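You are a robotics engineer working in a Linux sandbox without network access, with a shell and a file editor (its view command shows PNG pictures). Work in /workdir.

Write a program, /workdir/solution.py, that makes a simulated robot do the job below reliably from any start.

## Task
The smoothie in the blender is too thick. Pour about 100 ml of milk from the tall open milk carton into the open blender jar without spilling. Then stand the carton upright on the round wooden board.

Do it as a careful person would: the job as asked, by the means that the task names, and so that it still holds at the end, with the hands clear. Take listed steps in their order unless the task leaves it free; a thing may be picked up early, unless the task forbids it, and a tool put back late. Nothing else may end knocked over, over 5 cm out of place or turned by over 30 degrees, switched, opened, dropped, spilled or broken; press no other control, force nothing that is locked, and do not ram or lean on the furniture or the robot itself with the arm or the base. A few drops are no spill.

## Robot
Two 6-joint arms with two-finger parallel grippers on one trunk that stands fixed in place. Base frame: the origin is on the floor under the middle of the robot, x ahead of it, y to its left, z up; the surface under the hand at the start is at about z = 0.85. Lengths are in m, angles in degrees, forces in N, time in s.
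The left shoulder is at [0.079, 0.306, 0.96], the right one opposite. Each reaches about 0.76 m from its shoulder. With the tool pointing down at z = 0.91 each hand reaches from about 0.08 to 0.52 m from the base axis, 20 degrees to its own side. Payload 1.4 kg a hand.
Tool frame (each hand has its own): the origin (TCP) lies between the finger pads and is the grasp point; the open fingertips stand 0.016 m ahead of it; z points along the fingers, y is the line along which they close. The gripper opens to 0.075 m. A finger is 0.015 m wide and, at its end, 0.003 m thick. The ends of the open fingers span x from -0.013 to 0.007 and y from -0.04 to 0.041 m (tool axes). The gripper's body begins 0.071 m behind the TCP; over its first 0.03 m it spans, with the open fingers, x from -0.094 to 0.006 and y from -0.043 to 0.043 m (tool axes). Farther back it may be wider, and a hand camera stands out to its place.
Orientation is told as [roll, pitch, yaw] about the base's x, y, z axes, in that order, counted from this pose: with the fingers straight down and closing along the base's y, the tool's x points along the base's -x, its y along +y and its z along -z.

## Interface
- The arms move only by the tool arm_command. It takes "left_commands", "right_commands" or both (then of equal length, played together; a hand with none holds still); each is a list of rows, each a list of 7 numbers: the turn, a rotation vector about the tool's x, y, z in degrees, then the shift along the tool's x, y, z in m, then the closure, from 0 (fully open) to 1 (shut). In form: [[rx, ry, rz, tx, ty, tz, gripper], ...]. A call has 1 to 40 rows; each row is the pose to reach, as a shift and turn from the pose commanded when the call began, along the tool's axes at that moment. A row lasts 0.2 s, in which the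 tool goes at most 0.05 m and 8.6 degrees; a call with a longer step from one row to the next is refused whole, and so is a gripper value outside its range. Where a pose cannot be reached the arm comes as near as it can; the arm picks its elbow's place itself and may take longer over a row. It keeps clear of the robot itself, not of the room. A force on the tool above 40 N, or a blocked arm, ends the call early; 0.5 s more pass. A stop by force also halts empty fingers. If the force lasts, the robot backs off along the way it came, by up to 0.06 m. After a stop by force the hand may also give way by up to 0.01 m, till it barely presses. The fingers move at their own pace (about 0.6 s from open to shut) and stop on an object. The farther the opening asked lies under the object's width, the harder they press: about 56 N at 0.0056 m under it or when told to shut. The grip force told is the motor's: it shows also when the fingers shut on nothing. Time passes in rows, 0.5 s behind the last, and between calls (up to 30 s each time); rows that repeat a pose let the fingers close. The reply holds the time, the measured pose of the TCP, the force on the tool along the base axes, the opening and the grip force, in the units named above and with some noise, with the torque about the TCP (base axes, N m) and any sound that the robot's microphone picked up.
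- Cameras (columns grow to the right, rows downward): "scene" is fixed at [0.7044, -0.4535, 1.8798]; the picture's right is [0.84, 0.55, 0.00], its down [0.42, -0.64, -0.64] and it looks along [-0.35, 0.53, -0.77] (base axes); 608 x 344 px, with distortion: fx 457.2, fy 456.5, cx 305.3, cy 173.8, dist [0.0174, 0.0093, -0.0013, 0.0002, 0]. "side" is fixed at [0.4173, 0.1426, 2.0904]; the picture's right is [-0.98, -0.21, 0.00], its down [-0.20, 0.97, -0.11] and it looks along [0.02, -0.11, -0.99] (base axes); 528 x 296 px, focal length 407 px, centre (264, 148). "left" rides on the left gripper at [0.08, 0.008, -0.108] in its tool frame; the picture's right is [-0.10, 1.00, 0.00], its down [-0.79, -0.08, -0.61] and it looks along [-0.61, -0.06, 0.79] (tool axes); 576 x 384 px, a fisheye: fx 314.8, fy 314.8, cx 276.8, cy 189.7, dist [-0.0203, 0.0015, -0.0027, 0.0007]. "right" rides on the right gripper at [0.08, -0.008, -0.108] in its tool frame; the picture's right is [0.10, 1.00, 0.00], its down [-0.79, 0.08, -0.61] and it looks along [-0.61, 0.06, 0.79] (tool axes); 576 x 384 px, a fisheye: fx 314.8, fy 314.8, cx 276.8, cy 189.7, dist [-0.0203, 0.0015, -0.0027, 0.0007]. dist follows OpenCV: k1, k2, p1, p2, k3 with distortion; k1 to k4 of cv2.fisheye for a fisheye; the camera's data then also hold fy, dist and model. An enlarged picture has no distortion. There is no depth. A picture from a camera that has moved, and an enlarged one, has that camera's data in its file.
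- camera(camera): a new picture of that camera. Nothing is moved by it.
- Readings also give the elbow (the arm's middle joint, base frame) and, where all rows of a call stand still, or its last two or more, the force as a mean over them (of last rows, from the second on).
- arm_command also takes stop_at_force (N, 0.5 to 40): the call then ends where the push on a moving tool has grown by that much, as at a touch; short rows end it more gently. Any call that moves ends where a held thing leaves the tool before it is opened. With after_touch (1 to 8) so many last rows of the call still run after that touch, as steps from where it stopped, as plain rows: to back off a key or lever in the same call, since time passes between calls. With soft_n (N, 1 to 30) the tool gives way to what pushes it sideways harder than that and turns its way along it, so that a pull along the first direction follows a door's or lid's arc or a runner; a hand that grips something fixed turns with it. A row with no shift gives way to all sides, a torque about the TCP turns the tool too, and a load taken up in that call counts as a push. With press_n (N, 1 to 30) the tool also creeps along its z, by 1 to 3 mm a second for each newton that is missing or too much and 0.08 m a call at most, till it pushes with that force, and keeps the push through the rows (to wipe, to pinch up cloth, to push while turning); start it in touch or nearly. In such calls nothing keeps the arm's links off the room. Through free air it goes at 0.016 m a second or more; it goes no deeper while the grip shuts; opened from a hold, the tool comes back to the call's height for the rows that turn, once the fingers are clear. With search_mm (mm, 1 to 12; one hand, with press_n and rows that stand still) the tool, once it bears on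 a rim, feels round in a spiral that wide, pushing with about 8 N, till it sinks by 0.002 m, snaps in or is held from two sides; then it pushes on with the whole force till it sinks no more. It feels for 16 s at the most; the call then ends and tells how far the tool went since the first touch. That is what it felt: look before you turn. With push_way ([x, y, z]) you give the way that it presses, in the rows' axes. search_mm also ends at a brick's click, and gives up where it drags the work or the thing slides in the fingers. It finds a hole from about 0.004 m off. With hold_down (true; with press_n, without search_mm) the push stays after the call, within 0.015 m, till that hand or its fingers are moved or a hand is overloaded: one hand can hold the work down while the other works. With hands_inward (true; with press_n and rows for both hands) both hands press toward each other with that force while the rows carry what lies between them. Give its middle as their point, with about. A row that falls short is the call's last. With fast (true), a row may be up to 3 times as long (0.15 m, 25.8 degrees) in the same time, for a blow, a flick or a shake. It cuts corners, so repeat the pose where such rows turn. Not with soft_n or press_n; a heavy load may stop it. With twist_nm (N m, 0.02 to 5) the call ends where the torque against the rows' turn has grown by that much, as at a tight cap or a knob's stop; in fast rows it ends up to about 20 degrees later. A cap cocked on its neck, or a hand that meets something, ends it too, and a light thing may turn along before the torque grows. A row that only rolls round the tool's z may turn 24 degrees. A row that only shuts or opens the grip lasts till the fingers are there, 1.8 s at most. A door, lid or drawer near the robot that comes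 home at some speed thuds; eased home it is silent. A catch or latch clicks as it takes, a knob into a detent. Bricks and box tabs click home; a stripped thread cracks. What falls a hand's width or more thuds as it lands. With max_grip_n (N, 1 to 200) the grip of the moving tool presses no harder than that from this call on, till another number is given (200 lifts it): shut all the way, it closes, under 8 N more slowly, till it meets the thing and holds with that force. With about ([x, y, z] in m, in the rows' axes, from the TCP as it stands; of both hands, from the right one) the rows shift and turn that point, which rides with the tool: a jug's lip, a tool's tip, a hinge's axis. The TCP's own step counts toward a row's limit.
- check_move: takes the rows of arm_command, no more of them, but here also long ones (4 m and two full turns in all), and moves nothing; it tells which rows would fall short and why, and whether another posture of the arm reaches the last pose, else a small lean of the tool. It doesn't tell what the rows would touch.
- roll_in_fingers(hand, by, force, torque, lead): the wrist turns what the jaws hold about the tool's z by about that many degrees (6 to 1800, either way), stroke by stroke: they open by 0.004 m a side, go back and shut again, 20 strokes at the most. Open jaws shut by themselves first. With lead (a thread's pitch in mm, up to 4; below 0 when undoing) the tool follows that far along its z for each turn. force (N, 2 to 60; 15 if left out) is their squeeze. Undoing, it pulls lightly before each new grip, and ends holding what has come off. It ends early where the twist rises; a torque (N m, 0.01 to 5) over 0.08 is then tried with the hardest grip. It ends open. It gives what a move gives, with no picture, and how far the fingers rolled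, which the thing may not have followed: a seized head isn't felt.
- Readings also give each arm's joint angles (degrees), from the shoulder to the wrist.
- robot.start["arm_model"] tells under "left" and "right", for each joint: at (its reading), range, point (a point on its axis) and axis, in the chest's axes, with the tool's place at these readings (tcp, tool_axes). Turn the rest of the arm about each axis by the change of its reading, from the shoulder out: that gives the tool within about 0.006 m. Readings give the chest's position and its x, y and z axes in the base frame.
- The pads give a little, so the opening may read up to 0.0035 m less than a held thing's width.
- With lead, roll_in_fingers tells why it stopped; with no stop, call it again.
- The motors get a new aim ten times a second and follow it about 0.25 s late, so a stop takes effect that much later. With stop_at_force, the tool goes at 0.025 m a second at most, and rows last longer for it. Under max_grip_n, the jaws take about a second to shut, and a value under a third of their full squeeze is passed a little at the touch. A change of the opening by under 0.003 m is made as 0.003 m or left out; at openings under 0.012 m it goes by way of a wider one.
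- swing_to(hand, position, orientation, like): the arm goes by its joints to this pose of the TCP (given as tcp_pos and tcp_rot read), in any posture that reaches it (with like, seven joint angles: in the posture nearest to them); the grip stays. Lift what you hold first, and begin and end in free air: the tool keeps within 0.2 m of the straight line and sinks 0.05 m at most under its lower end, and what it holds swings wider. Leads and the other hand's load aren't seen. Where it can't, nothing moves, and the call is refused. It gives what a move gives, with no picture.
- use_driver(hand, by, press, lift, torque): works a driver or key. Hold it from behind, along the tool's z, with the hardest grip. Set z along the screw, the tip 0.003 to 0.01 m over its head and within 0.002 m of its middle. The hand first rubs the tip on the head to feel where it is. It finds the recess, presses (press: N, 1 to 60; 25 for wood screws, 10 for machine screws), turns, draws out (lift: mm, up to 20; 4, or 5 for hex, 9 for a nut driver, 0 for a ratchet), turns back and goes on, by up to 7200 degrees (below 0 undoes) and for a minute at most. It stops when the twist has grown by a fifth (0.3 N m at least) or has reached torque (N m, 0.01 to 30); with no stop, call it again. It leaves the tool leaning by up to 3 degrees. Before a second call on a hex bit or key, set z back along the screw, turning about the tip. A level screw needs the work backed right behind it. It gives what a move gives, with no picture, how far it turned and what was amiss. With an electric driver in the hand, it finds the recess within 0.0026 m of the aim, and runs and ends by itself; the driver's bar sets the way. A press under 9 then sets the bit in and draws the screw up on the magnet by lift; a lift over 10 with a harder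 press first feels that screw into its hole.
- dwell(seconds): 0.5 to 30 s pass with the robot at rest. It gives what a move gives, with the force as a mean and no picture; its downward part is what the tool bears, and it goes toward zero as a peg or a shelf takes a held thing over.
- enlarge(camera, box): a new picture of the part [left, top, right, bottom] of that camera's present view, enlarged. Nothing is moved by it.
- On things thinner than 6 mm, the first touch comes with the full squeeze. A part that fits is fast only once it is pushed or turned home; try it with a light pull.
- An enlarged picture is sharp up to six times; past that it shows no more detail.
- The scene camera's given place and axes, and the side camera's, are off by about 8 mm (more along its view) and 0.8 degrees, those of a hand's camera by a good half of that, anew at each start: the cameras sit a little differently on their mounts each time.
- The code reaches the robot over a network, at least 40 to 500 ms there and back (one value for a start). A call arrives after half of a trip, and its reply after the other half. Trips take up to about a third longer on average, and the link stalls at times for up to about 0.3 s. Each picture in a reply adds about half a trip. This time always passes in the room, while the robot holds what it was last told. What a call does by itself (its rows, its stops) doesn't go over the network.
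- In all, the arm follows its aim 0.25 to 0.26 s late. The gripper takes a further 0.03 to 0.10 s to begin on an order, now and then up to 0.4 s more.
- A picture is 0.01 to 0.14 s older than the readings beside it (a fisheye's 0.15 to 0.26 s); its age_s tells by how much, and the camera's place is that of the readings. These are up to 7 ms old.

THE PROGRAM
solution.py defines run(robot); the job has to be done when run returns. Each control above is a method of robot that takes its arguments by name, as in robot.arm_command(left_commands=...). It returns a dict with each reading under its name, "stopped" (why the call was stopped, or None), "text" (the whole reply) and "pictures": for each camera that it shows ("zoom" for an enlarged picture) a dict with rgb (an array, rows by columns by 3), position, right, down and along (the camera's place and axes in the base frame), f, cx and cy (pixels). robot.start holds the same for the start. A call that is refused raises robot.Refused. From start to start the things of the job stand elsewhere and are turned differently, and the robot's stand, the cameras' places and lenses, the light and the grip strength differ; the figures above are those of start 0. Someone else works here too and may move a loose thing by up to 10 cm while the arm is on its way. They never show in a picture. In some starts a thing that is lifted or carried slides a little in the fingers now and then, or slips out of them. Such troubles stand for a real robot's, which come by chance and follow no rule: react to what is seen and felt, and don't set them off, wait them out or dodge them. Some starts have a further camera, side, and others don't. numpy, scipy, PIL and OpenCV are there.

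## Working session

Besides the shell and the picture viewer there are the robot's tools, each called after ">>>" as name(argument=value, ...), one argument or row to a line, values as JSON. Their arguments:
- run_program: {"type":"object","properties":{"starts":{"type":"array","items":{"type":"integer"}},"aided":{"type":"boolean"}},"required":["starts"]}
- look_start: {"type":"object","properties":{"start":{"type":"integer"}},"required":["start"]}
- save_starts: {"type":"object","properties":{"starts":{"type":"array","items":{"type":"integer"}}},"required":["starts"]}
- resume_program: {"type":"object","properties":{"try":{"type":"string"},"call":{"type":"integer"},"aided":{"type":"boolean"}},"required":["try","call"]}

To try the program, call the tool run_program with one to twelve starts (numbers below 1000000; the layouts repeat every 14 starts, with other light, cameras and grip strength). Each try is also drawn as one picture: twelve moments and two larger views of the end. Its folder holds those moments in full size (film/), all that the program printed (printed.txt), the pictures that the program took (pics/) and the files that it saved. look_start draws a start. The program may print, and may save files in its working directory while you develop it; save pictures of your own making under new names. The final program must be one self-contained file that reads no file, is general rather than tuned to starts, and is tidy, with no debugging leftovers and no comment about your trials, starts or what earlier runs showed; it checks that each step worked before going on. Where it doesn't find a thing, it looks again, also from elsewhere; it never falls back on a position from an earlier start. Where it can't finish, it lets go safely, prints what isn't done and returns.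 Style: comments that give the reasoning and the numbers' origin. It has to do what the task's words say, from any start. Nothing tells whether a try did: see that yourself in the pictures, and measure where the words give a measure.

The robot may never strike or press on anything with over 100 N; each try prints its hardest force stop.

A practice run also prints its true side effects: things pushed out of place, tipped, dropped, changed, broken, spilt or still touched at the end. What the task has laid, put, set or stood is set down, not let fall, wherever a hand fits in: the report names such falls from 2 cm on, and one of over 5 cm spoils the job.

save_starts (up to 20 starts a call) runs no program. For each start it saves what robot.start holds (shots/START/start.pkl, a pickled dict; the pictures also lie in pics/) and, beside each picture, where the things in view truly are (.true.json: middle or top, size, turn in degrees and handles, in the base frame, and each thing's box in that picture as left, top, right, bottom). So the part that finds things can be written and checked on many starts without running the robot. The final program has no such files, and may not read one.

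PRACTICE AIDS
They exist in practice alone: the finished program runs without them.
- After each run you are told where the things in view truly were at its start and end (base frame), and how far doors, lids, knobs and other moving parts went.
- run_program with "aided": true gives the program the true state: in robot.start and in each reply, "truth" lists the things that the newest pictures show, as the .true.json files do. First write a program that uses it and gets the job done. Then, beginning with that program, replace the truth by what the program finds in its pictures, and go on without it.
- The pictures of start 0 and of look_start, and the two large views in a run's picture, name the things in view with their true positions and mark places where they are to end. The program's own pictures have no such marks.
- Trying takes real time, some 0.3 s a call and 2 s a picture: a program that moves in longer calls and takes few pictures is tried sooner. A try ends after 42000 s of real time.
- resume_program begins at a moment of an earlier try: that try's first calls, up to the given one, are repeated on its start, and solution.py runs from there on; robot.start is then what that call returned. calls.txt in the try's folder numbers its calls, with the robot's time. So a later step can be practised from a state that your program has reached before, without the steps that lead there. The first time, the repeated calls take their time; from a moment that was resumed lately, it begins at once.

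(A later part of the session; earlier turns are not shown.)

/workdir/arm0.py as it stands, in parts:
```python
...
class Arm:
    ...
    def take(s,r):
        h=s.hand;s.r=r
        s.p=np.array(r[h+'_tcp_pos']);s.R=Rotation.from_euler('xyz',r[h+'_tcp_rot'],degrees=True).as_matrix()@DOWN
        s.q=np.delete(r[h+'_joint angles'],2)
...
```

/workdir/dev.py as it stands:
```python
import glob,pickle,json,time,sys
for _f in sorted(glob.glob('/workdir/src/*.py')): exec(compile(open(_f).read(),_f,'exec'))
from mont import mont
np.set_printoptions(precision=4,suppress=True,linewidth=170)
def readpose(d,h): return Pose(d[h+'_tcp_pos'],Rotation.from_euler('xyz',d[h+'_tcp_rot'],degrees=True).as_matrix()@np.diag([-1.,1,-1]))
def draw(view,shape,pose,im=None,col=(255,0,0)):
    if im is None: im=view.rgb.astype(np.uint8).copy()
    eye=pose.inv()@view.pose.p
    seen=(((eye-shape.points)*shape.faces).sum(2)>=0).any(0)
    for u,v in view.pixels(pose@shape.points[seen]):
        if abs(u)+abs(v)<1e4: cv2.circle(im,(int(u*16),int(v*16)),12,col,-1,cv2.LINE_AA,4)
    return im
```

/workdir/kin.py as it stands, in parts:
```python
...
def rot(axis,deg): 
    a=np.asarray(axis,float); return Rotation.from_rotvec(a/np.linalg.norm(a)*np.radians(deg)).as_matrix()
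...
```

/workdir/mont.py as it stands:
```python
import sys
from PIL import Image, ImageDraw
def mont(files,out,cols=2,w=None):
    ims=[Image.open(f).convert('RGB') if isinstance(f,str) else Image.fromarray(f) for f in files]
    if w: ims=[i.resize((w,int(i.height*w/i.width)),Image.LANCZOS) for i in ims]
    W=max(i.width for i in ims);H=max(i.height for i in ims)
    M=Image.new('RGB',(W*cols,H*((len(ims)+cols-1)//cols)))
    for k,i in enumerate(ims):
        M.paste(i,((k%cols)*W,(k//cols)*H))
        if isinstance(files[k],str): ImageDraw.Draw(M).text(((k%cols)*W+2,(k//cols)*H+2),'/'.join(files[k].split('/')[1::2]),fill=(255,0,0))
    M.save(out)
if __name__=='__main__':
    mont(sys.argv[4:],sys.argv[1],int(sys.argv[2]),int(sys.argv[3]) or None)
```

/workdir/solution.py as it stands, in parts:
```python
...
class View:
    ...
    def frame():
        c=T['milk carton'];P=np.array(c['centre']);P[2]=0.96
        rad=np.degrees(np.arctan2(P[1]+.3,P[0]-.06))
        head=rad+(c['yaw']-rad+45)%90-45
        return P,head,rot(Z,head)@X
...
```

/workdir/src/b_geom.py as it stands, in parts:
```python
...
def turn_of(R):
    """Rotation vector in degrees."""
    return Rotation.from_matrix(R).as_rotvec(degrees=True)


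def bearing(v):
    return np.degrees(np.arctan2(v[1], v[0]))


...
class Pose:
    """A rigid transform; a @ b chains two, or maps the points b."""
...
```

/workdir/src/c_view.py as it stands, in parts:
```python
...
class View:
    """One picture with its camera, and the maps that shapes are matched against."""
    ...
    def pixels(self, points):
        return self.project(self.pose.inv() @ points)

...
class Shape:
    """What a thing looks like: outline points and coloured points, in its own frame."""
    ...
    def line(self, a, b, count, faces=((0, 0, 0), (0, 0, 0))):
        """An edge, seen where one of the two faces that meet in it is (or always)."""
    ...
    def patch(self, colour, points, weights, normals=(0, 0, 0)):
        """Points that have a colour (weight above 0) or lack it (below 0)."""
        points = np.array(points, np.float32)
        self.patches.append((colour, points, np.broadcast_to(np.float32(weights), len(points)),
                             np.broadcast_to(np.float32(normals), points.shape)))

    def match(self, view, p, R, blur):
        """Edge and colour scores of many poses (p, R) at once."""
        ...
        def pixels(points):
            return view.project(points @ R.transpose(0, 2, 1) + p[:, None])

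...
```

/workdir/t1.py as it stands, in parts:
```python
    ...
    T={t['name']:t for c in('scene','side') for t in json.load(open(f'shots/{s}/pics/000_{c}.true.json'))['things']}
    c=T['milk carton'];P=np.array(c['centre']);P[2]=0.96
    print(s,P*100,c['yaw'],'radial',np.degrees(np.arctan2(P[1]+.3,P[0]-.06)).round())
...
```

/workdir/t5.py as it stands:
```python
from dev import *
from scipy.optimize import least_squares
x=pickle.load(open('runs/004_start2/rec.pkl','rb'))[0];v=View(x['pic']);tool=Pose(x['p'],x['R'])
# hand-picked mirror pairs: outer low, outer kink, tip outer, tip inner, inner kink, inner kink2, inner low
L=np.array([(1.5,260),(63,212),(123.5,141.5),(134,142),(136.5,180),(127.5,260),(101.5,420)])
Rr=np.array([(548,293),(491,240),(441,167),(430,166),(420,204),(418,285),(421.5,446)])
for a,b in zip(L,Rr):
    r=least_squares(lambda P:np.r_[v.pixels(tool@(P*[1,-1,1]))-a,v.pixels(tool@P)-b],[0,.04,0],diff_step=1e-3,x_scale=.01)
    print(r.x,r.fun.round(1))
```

```bash
cd /workdir && cat >> t5.py <<'E'
def model(x):
    P=np.zeros((7,3));P[:3,0]=0.006;P[:3,1:]=x[:6].reshape(3,2);P[3:,1]=0.0375;P[3:,[0,2]]=x[6:14].reshape(4,2);return P
def res(x):
    P=model(x);T=tool@Pose(x[14:17],Rotation.from_rotvec(x[17:20]).as_matrix())
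    return np.r_[(v.pixels(T@(P*[1,-1,1]))-L).ravel(),(v.pixels(T@P)-Rr).ravel(),x[14:17]/0.003,x[17:]/0.005]
r=least_squares(res,np.r_[.055,-.03,.05,-.01,.04,.016,0.006,.016,0,.014,-.01,0,-.04,-.03,np.zeros(6)],x_scale=.01)
P=model(r.x);print(P,r.x[14:],r.fun.round(1))
def fingers(P):
    s=Shape()
    for m in(1,-1):
        Q=P*[1,m,1]
        for a,b in zip(Q,Q[1:]): s.line(a,b,max(4,int(np.linalg.norm(b-a)/0.002)))
    return s
S=fingers(P);out=[];ims=[]
for s in range(20):
  for h in('right','left'):
    d=pickle.load(open(f'shots/{s}/start.pkl','rb'));v=View(d['pictures'][h]);T=readpose(d,h)
    t=time.time();f=fit(S,v,T,0.004,0.4);e=T.inv()@f.pose
    out.append(np.r_[e.p*1e3,turn_of(e.R),f.edge,time.time()-t])
    if h=='right' and s<8:ims.append(draw(v,S,f.pose)[120:320,110:450])
out=np.array(out);print(out[:16].round(2));print(out.mean(0),out.std(0),out.min(0),out.max(0),sep='\n')
mont(ims,'pics/a.png',4)
E
python3 t5.py | tail -n +8
```

```text
[[ 0.006   0.0536 -0.0298]
 [ 0.006   0.0468 -0.0142]
 [ 0.006   0.0415  0.0154]
 [ 0.0084  0.0375  0.0116]
 [-0.0028  0.0375  0.0108]
 [-0.0172  0.0375 -0.0048]
 [-0.0379  0.0375 -0.037 ]] [-0.0018  0.0005 -0.     -0.0117  0.0009 -0.0106] [ 0.6 -2.9  1.3 -2.1 -1.5 -0.2 -0.3 -0.1 -0.4  0.9 -0.6  2.   0.4  3.7  0.2  3.   1.   2.2 -1.6  0.1 -0.2  0.  -0.2 -0.9 -0.2 -2.2  0.7 -3.7 -0.6  0.2 -0.  -2.3  0.2
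 -2.1]
[[-2.32  0.12  4.99  0.04 -0.18 -0.06  0.7   0.13]
 [-2.21 -7.87  8.38  0.03  0.33  0.2   0.71  0.1 ]
 [ 1.09 -2.8   1.19  0.21 -0.31 -0.24  0.76  0.11]
 [-5.13  1.28  2.72 -0.05 -0.2  -0.18  0.76  0.11]
 [-1.57  0.48 -0.42  0.01 -0.02  0.06  0.71  0.1 ]
 [ 1.14 -3.08  3.74 -0.08 -0.07  0.09  0.69  0.11]
 [-2.32 -4.69 -0.25 -0.19 -0.2   0.18  0.8   0.13]
 [-3.88 -4.47  0.58 -0.25  0.07  0.11  0.75  0.1 ]
 [-2.41  0.53  6.16 -0.09  0.16  0.26  0.71  0.12]
 [ 2.93  0.58 -2.63 -0.03  0.01 -0.21  0.73  0.13]
 [-2.63 -0.07  2.9  -0.1  -0.12  0.19  0.72  0.12]
 [ 3.75  1.56 -1.67  0.09 -0.15  0.03  0.72  0.11]
 [ 4.44 -3.97 -8.13  0.16  0.02 -0.11  0.78  0.12]
 [-2.51  3.7   5.85  0.1   0.04 -0.12  0.7   0.1 ]
 [-0.46 -2.14 -3.01  0.28 -0.19 -0.07  0.71  0.1 ]
 [-4.54  0.89  5.15 -0.   -0.13 -0.04  0.69  0.1 ]]
[-0.9394 -0.7458  0.8773  0.0198 -0.0799 -0.0081  0.7241  0.1136]
[2.7616 2.876  3.6548 0.1463 0.1341 0.1312 0.0292 0.0187]
[-6.286  -7.8687 -8.1287 -0.2498 -0.3086 -0.3564  0.6763  0.092 ]
[4.4408 6.4999 8.3847 0.399  0.3285 0.2582 0.796  0.172 ]
```

View /workdir/pics/a.png

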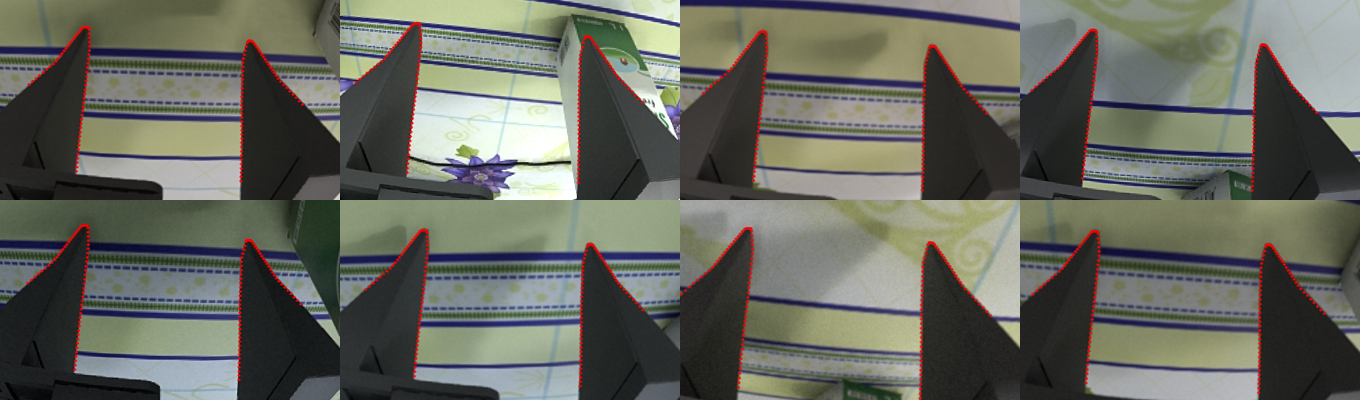

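```bash
cd /workdir && cat > t6.py <<'E'
from dev import *
from scipy.optimize import minimize
P=np.array([[0.006,0.0536,-0.0298],[0.006,0.0468,-0.0142],[0.006,0.0415,0.0154],[0.0084,0.0375,0.0116],[-0.0028,0.0375,0.0108],[-0.0172,0.0375,-0.0048],[-0.0359,0.0375,-0.034]])+[-0.0009,0,0.0009]
def fingers(P,ns):
    s=Shape()
    for m in(1,-1):
        Q=P*[1,m,1]
        for a,b,n in zip(Q,Q[1:],ns): s.line(a,b,n)
    return s
ns=[6,12,4,8,8,12]
data=[]
for s in range(20):
  for h in('right','left'):
    d=pickle.load(open(f'shots/{s}/start.pkl','rb'));data.append((View(d['pictures'][h]),readpose(d,h)))
free=np.ones((7,3),bool);free[3:,1]=False
for it in range(3):
    S=fingers(P,ns);F=[fit(S,v,T,0.004,0.4) for v,T in data]
    E=np.array([np.r_[(T.inv()@f.pose).p*1e3,turn_of((T.inv()@f.pose).R),f.edge] for (v,T),f in zip(data,F)]);print(E.mean(0),E.std(0))
    def cost(x):
        Q=P.copy();Q[free]+=x*1e-3;S=fingers(Q,ns)
        return -np.mean([S.match(v,f.pose.p[None],f.pose.R[None],0)[0][0] for (v,T),f in zip(data,F)])+2e-4*(x*x).sum()
    r=minimize(cost,np.zeros(free.sum()),method='BFGS',options=dict(eps=0.05,maxiter=20));P[free]+=r.x*1e-3;print(r.fun)
print(repr(P))
E
time python3 t6.py
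cat > t7.py <<'E'
from dev import *
def carton(w,H):
    s=Shape();c=[np.array(p) for p in((-w,-w,0),(w,-w,0),(w,w,0),(-w,w,0))];N=[-Y,X,Y,-X]
    for i in range(4):
        a,b=c[i],c[(i+1)%4]
        s.line(a+Z*.005,a+Z*(H-.025),24,(N[i],N[i-1]))
        s.line(a,b,10,(N[i],-Z));s.line(a+Z*H,b+Z*H,10,(N[i],Z))
    pts=[];nn=[]
    for n in N:
        for k in(-.02,-.01,0,.01,.02): pts.append(n*w+np.cross(Z,n)*k+Z*(H-.003));nn.append(n)
    W=[1]*len(pts)
    for n in N:
        for k in(-.03,.03):
          for z in(.11,.17,.19): pts.append(n*w+np.cross(Z,n)*k+Z*z);nn.append(n);W.append(-1)
    s.patch('green',pts,W,nn)
    return s
if __name__=='__main__':
  ims=[]
  for f in sorted(glob.glob('runs/005*/rec.pkl')):
    x=[x for x in pickle.load(open(f,'rb')) if x['tag']=='mid'][0];v=View(x['pic']);c=x['T']['milk carton']
    G=Pose([*c['centre'][:2],.85],rot(Z,c['yaw']))
    res=[(H,fit(carton(.0335,H),v,G,0.015,3)) for H in np.arange(.206,.232,.002)]
    print(f[5:16],' '.join('%.2f'%r.edge for H,r in res))
    H,r=max(res,key=lambda a:a[1].edge);print('    ',round(H,3),r.pose.p-G.p,turn_of(r.pose.R@G.R.T),r.colour)
    ims.append(draw(v,carton(.0335,H),r.pose)[:330,130:430])
  mont(ims,'pics/a.png',4)
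E
time python3 t7.py
```

```text
[-0.1413 -0.7576  0.1755  0.0286 -0.1334 -0.0035  0.7159] [2.775  2.8725 3.7128 0.164  0.1326 0.1751 0.0304]
-0.7158520817756653
[-0.1413 -0.7576  0.1755  0.0286 -0.1334 -0.0035  0.7159] [2.775  2.8725 3.7128 0.164  0.1326 0.1751 0.0304]
-0.7158520817756653
[-0.1413 -0.7576  0.1755  0.0286 -0.1334 -0.0035  0.7159] [2.775  2.8725 3.7128 0.164  0.1326 0.1751 0.0304]
-0.7158520817756653
array([[ 0.0051,  0.0536, -0.0289],
       [ 0.0051,  0.0468, -0.0133],
       [ 0.0051,  0.0415,  0.0163],
       [ 0.0075,  0.0375,  0.0125],
       [-0.0037,  0.0375,  0.0117],
       [-0.0181,  0.0375, -0.0039],
       [-0.0368,  0.0375, -0.0331]])
005_start0/ 0.66 0.67 0.68 0.67 0.67 0.68 0.68 0.70 0.73 0.75 0.76 0.76 0.76 0.76
     0.228 [ 0.0157 -0.0161 -0.0106] [-4.7464  0.2973  1.7394] 1.0
005_start1/ 0.67 0.68 0.68 0.69 0.69 0.69 0.72 0.73 0.75 0.77 0.78 0.78 0.78 0.78
     0.23 [ 0.0118 -0.0227 -0.0201] [-1.31   -1.3097 -3.3065] 1.0
005_start11 0.52 0.52 0.52 0.54 0.55 0.56 0.58 0.58 0.58 0.58 0.59 0.59 0.59 0.59
     0.232 [0.0151 0.0132 0.0004] [ 4.5138 -4.4874 -0.8079] 1.0
005_start12 0.56 0.58 0.58 0.59 0.59 0.58 0.60 0.64 0.61 0.63 0.64 0.64 0.65 0.66
     0.232 [0.0224 0.0059 0.013 ] [ 4.3725 -5.8899 -3.8096] 1.0
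005_start3/ 0.70 0.71 0.71 0.70 0.71 0.73 0.73 0.74 0.77 0.78 0.79 0.79 0.79 0.79
     0.232 [ 0.0047 -0.0142 -0.0148] [-4.5016 -2.1742  0.6356] 1.0
005_start4/ 0.60 0.54 0.55 0.56 0.57 0.58 0.57 0.61 0.62 0.63 0.64 0.64 0.64 0.63
     0.226 [0.0145 0.0055 0.0015] [ 0.0337 -3.5984  1.3964] 1.0
005_start6/ 0.69 0.69 0.68 0.69 0.69 0.70 0.70 0.72 0.72 0.73 0.74 0.75 0.75 0.75
     0.228 [-0.0094 -0.0236 -0.0241] [-3.1925  2.0884  0.9763] 1.0
005_start8/ 0.67 0.68 0.68 0.68 0.67 0.66 0.69 0.71 0.73 0.73 0.75 0.75 0.76 0.76
     0.232 [0.0137 0.0141 0.0009] [ 0.9667 -4.8784  0.2156] 1.0
real	0m37.451s
user	0m44.817s
sys	0m1.165s

real	0m15.515s
user	0m28.820s
sys	0m0.747s
```

View /workdir/pics/a.png

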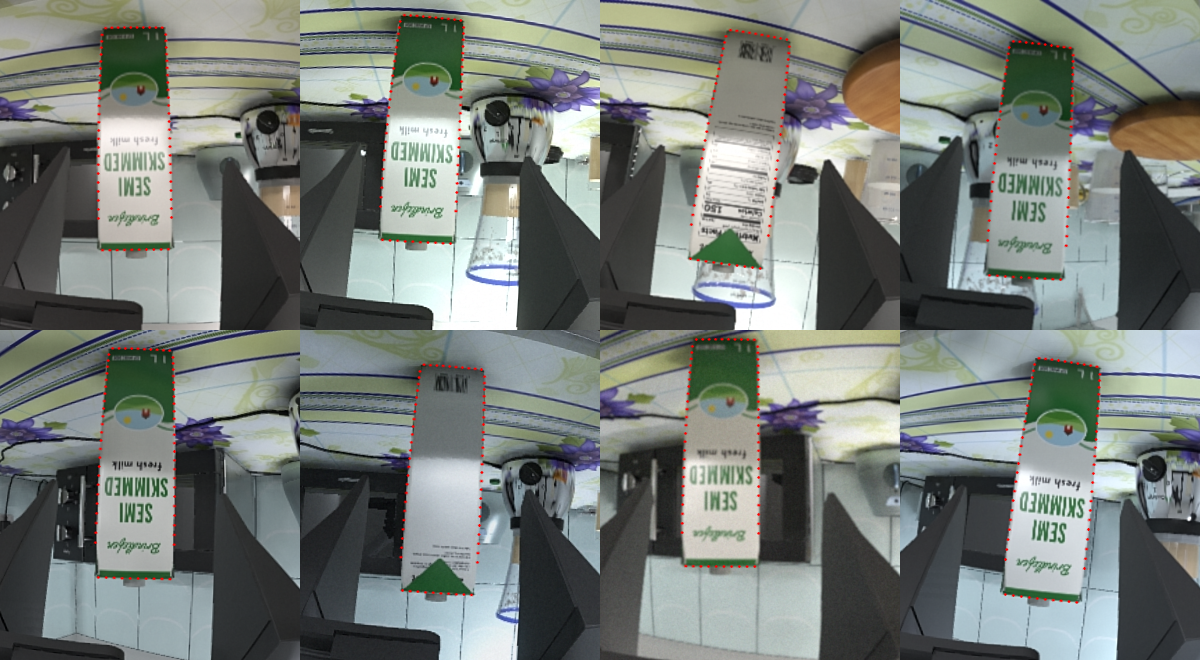

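```bash
cd /workdir && export OMP_NUM_THREADS=1 && cat > t8.py <<'E'
from t7 import *
from PIL import Image
def load(f):
    p=json.load(open(f+'.json'));p['rgb']=np.array(Image.open(f+'.png').convert('RGB'));return p
items=[(load('runs/002_start1/pics/001_zoom'),(.413,-.188),89),(load('runs/002_start5/pics/001_zoom'),(.481,-.135),-130),(load('runs/002_start1/pics/003_zoom'),(.413,-.188),89),(load('runs/002_start5/pics/003_zoom'),(.481,-.135),-130)]
for s in (3,6,8):
    x=[x for x in pickle.load(open(f'runs/005_start{s}/rec.pkl','rb')) if x['tag']=='sz milk carton'][0];c=x['T']['milk carton'];items.append((x['pic'],c['centre'][:2],c['yaw']))
for p,xy,yaw in items:
    v=View(p);G=Pose([*xy,.85],rot(Z,yaw))
    r=fit(carton(.032,.219),v,G,0.03,.5)
    a,b=np.linalg.norm(G@(Z*.15)-v.pose.p),np.linalg.norm(r.pose@(Z*.15)-v.pose.p)
    print('scale',a/b,r.edge,turn_of(r.pose.R@G.R.T))
x=[x for x in pickle.load(open(f'runs/004_start5/rec.pkl','rb')) if x['tag']=='obsz'][0]
im=cv2.resize(x['pic']['rgb'][:420,150:450],None,fx=2,fy=2,interpolation=cv2.INTER_CUBIC)
mont([im],'pics/a.png',1)
E
python3 t8.py
```

```text
scale 1.0201732085493358 0.5545200705528259 [-0.0471  0.0549  0.0245]
scale 1.0061269972066123 0.5082537531852722 [ 0.0947 -0.9963 -0.0916]
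scale 1.0377234149106949 0.7260634303092957 [0.5219 0.0775 0.0287]
scale 1.0160982398405443 0.5950383543968201 [ 0.1814 -0.4932 -0.3073]
scale 1.0045015157307042 0.5466247797012329 [-0.976  -0.6664  0.3188]
scale 1.011552790017148 0.5787549614906311 [-0.4762 -1.0192 -0.029 ]
scale 1.0260845756765078 0.5609851479530334 [-0.7421  0.0184 -0.0276]
```

View /workdir/pics/a.png

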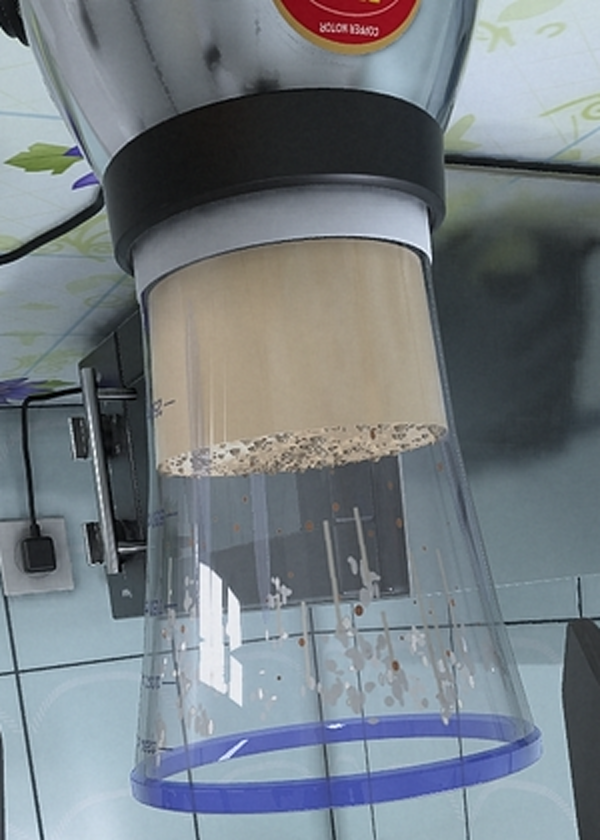

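```bash
cd /workdir && export OMP_NUM_THREADS=1 && cat > src/d_things.py <<'E'
# ---------------------------------------------------------------- the things

# Sizes in metres, measured on enlarged pictures. Each thing's frame has z up.
TABLE = 0.85
CARTON_HALF = 0.0325        # half the width of its square body
CARTON_TOP = 0.111          # from its middle (its frame) to its green top, and to its foot
SPOUT = np.array([0, 0, 0.122])     # the mouth, in the middle of the top
RIM_RADIUS = 0.070          # the jar's frame lies in the middle of its blue rim's top
RIM_HEIGHT = 0.312          # over the table, with the jar on its base
BOARD_RADIUS = 0.1235       # the board's frame lies in the middle of its top
BOARD_HEIGHT = 0.030


def ring(radius, z, count, start=0.0, span=360.0):
    angles = np.radians(start + span * (np.arange(count) + 0.5) / count)
    return np.c_[radius * np.cos(angles), radius * np.sin(angles), np.full(count, z)]


def add_arc(shape, radius, z, count, start=0.0, span=360.0):
    for point in ring(radius, z, count, start, span):
        step = 1e-2 * np.cross(Z, point)
        shape.line(point - step, point + step, 1)


def finger_shape():
    """The open fingers' outline as the hand's own camera sees it, in the tool frame."""
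    corners = np.array([[5.1, 53.6, -28.9], [5.1, 46.8, -13.3], [5.1, 41.5, 16.3],
                        [7.5, 37.5, 12.5], [-3.7, 37.5, 11.7], [-18.1, 37.5, -3.9],
                        [-36.8, 37.5, -33.1]]) / 1000
    shape = Shape()
    for side in (corners, corners * [1, -1, 1]):
        for a, b, count in zip(side, side[1:], (6, 12, 4, 8, 8, 12)):
            shape.line(a, b, count)
    return shape


def carton_shape():
    """A white square prism, green on top and along the top of each side."""
    w, h = CARTON_HALF, CARTON_TOP
    shape = Shape()
    spots = [(point, 1, Z) for point in ring(0.026, h, 12)]
    spots += [(point, -0.5, Z) for point in ring(0.0115, SPOUT[2] - 0.002, 6)]
    for normal in (X, Y, -X, -Y):
        side = np.cross(Z, normal)
        a, b = w * (normal + side), w * (normal - side)
        # The upright edges stop 2 cm short of the top, where the carton is folded in.
        shape.line(a - h * Z, a + (h - 0.02) * Z, 28, (normal, side))
        shape.line(a + h * Z, b + h * Z, 10, (normal, Z))
        shape.line(a - h * Z, b - h * Z, 10, (normal, -Z))
        spots += [(w * normal + k * side + (h - 0.003) * Z, 1, normal) for k in (-0.015, 0, 0.015)]
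        spots += [(w * normal + k * side + z * Z, -1, normal)
                  for k in (-0.028, 0.028) for z in (0, 0.06, 0.085)]
    shape.patch("green", *zip(*spots))
    return shape


def jar_shape(eye):
    """The jar as seen from eye (in its frame): rim, glass walls and the black collar."""
    shape = Shape()
    front = bearing(eye)
    add_arc(shape, RIM_RADIUS, 0, 20, front + 90, 180)
    add_arc(shape, RIM_RADIUS, -0.007, 20, front - 90, 180)
    band, beside = ring(0.0685, -0.0035, 32), [
        ring(RIM_RADIUS + 0.008, 0.008, 12, front + 90, 180),
        ring(RIM_RADIUS + 0.008, -0.016, 12, front - 90, 180), ring(0.03, -0.0035, 12)]
    shape.patch("blue", np.vstack([band, *beside]), [1] * 32 + [-1] * 36)
    return shape


def board_shape(eye):
    """A wooden disc with a rounded edge, as seen from eye (in its frame)."""
    shape = Shape()
    front = bearing(eye)
    add_arc(shape, BOARD_RADIUS - 0.002, -0.002, 24, front + 90, 180)
    add_arc(shape, BOARD_RADIUS - 0.002, -0.018, 24, front - 90, 180)
    inside = [ring(BOARD_RADIUS - 0.01, 0, 24), ring(0.06, 0, 8)]
    beside = [ring(BOARD_RADIUS + 0.012, 0.003, 12, front + 90, 180),
              ring(BOARD_RADIUS + 0.012, -0.025, 12, front - 90, 180)]
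    shape.patch("wood", np.vstack(inside + beside), [1] * 32 + [-1] * 24)
    return shape


FINGERS, CARTON = finger_shape(), carton_shape()

Thing = namedtuple("Thing", "name shape height yaws least_edge least_colour")
THE_CARTON = Thing("carton", lambda eye: CARTON, TABLE + CARTON_TOP, (0, 30, 60), 0.25, 0.4)
THE_JAR = Thing("jar", jar_shape, TABLE + RIM_HEIGHT, (0,), 0.35, 0.3)
THE_BOARD = Thing("board", board_shape, TABLE + BOARD_HEIGHT, (0,), 0.3, 0.5)


def candidates(thing, view, count=3):
    """The likeliest places of a standing thing, out of all that the arms can reach."""
    grid = np.mgrid[0.26:0.85:0.008, -0.5:0.55:0.008].reshape(2, -1).T
    grid = np.c_[grid, np.full(len(grid), thing.height)]
    shape = thing.shape(view.pose.p - grid.mean(0))
    scores = []
    for yaw in thing.yaws:
        edge, colour = shape.match(view, grid, np.tile(rot(Z, yaw), (len(grid), 1, 1)), 1)
        scores.append(edge + colour)
    best, yaws = np.max(scores, 0), np.take(thing.yaws, np.argmax(scores, 0))
    found = []
    for _ in range(count):
        i = np.argmax(best)
        best[np.linalg.norm(grid - grid[i], axis=1) < 0.04] = -np.inf
        guess = Pose(grid[i], rot(Z, yaws[i]))
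        found.append(fit(thing.shape(view.pose.p - guess.p), view, guess, 0.008,
                         (0.7, 0.7, 20 if len(thing.yaws) > 1 else 0), 0.6, 1000))
    return sorted(found, key=lambda f: -(f.edge + f.colour))


E
cat > t9.py <<'E'
from dev import *
import os
for s in sorted(int(x) for x in os.listdir('shots')):
  d=pickle.load(open(f'shots/{s}/start.pkl','rb'))
  T={t['name']:t for f in glob.glob(f'shots/{s}/pics/*.true.json') for t in json.load(open(f))['things']}
  for cam in('scene',):
    if cam not in d['pictures']:continue
    v=View(d['pictures'][cam]);line='%3d'%s
    for th,n in((THE_CARTON,'milk carton'),(THE_JAR,'blender jar'),(THE_BOARD,'round wooden board')):
        t=time.time();c=candidates(th,v);e=(c[0].pose.p-T[n]['centre'])[:2]*1e3
        line+=' | %4d %4d'%tuple(e)+(' y%3d'%((bearing(c[0].pose.R[:,0])-T[n]['yaw']+45)%90-45) if th is THE_CARTON else '')+' e%.2f c%.2f (%.2f %.2f)'%(c[0].edge,c[0].colour,c[1].edge,c[1].colour)
    print(line)
E
time python3 t9.py
cat > t10.py <<'E'
from dev import *
from PIL import Image
def load(f):
    p=json.load(open(f+'.json'));p['rgb']=np.array(Image.open(f+'.png').convert('RGB'));return p
ims=[]
for f in('runs/002_start1/pics/002_zoom','runs/002_start5/pics/002_zoom'):
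    v=View(load(f));G=Pose([.637,-.03,1.162]);S=jar_shape(v.pose.p-G.p);r=fit(S,v,G,0.015,(.5,.5,0));print(r.pose.p,r.edge,r.colour)
    eye=r.pose.inv()@v.pose.p;M=[]
    rs=np.arange(.04,.075,.0005);zs=np.arange(-.22,.005,.0005)
    for rad in rs:
        s=Shape();add_arc(s,rad,0,30,bearing(eye)-80,160)
        M.append(s.match(v,r.pose@(zs[:,None]*Z),np.tile(r.pose.R,(len(zs),1,1)),0)[0])
    M=np.array(M);from scipy.ndimage import maximum_filter
    print([(round(rs[i],4).item(),round(zs[j],4).item(),round(float(M[i,j]),2)) for i,j in sorted(zip(*np.nonzero((M==maximum_filter(M,7))&(M>.45))),key=lambda a:a[1])])
E
python3 t10.py
```

```text
  0 |    1    9 y  1 e0.46 c0.98 (0.19 0.28) |    8    1 e0.61 c0.81 (0.42 0.14) |    5   10 e0.65 c0.96 (0.65 0.96)
  1 |  -15   -6 y  3 e0.45 c0.80 (0.45 0.80) |   -8   12 e0.53 c0.84 (0.64 -0.00) |   -9    9 e0.67 c1.00 (0.66 1.00)
  2 |    1    5 y  1 e0.42 c0.80 (0.39 0.82) |  -10   -9 e0.52 c0.50 (0.37 0.18) |  -12  -11 e0.68 c0.99 (0.67 0.99)
  3 |   19  -19 y  0 e0.42 c0.76 (0.16 0.31) |   11  -11 e0.46 c0.64 (0.52 0.13) |   21  -34 e0.34 c0.60 (0.30 0.56)
  4 |    1   14 y -2 e0.32 c0.87 (0.38 0.00) |   10   21 e0.57 c0.41 (0.54 0.06) |    0   14 e0.65 c0.99 (0.63 0.99)
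  5 |   26  -16 y  1 e0.40 c0.91 (0.14 0.40) |   24  -13 e0.50 c0.72 (0.50 0.15) |   22   -8 e0.41 c0.54 (0.33 0.00)
  6 |   12   -6 y -5 e0.42 c0.73 (0.24 0.30) |   11   -8 e0.47 c0.73 (0.53 0.13) |   11  -17 e0.41 c0.42 (0.33 0.37)
  7 |  -19   12 y  0 e0.34 c0.85 (0.37 0.00) |  -15    9 e0.56 c0.54 (0.60 0.03) |  -21   26 e0.67 c1.00 (0.64 1.00)
  8 |    4  -16 y  0 e0.47 c0.81 (0.24 0.22) |    4   -2 e0.45 c0.67 (0.54 0.07) |   11  -11 e0.39 c0.56 (0.38 0.56)
  9 |   -3    2 y -2 e0.32 c0.91 (0.32 0.05) |  -15   -8 e0.68 c0.66 (0.44 0.15) |   -8    1 e0.64 c0.99 (0.63 0.99)
 10 |  -19  -12 y  0 e0.30 c0.68 (0.40 0.00) |  -26  -18 e0.63 c0.63 (0.55 0.06) |  -20  -14 e0.57 c0.99 (0.54 0.98)
 11 |    0    3 y  0 e0.17 c0.93 (0.40 0.00) |   -2   -4 e0.54 c0.69 (0.47 0.15) |   -2   15 e0.31 c0.44 (0.33 0.23)
 12 |   10   17 y -1 e0.22 c0.84 (0.20 0.21) |    9    8 e0.55 c0.60 (0.39 0.18) |    7   17 e0.67 c0.99 (0.65 1.00)
 13 |    0    0 y  0 e0.50 c0.91 (0.27 0.20) |    0   -4 e0.59 c0.82 (0.47 0.05) |   -1    1 e0.64 c1.00 (0.63 0.99)
 14 |  -16   21 y  0 e0.27 c0.71 (0.43 0.00) |  -19    3 e0.69 c0.82 (0.23 0.29) |  -20   11 e0.64 c0.99 (0.64 0.99)
 15 |  -19  -14 y  2 e0.48 c0.89 (0.47 0.89) |  -10   -5 e0.52 c0.89 (0.33 0.16) |  -12   -7 e0.67 c1.00 (0.67 1.00)
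 16 |    2   -1 y -5 e0.20 c0.52 (0.42 0.00) |   -3   -4 e0.54 c0.57 (0.47 0.11) |    3    6 e0.67 c0.99 (0.65 1.00)
 17 |   -7   -2 y -2 e0.48 c0.88 (0.18 0.38) |   -6    1 e0.50 c0.57 (0.58 0.13) |   -7    5 e0.38 c0.53 (0.15 0.28)
 18 |    7   -6 y  0 e0.58 c0.92 (0.24 0.18) |   18  -16 e0.64 c0.85 (0.39 0.16) |   20   -5 e0.54 c0.86 (0.55 0.85)
 19 |    0  -10 y  0 e0.47 c0.93 (0.11 0.41) |   -6   -2 e0.61 c0.76 (0.65 -0.00) |   -2   -7 e0.45 c0.69 (0.44 0.69)
[ 0.6286 -0.0155  1.1583] 0.6146427989006042 0.8639979660511017
[(0.05, -0.1985, 0.65), (0.054, -0.195, 0.57), (0.0565, -0.193, 0.59), (0.046, -0.1745, 0.76), (0.051, -0.1715, 0.7), (0.044, -0.1625, 0.8), (0.042, -0.025, 0.45), (0.0505, -0.0195, 0.5), (0.055, -0.0165, 0.49), (0.058, -0.015, 0.48), (0.068, -0.0085, 0.61), (0.07, -0.0065, 0.6), (0.0655, 0.0, 0.57), (0.071, 0.0005, 0.47), (0.0705, 0.004, 0.45)]
[ 0.6553 -0.0326  1.1712] 0.6287606358528137 0.9062075391411781
[(0.0515, -0.197, 0.64), (0.0535, -0.194, 0.64), (0.0405, -0.189, 0.49), (0.057, -0.189, 0.52), (0.044, -0.185, 0.52), (0.046, -0.1825, 0.52), (0.047, -0.174, 0.79), (0.0535, -0.173, 0.54), (0.045, -0.162, 0.77), (0.048, -0.158, 0.77), (0.0685, -0.0095, 0.55), (0.0705, -0.0065, 0.55), (0.0615, -0.006, 0.48), (0.0655, -0.0015, 0.52), (0.07, 0.0045, 0.49)]
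real	0m22.217s
user	0m21.973s
sys	0m0.678s
```

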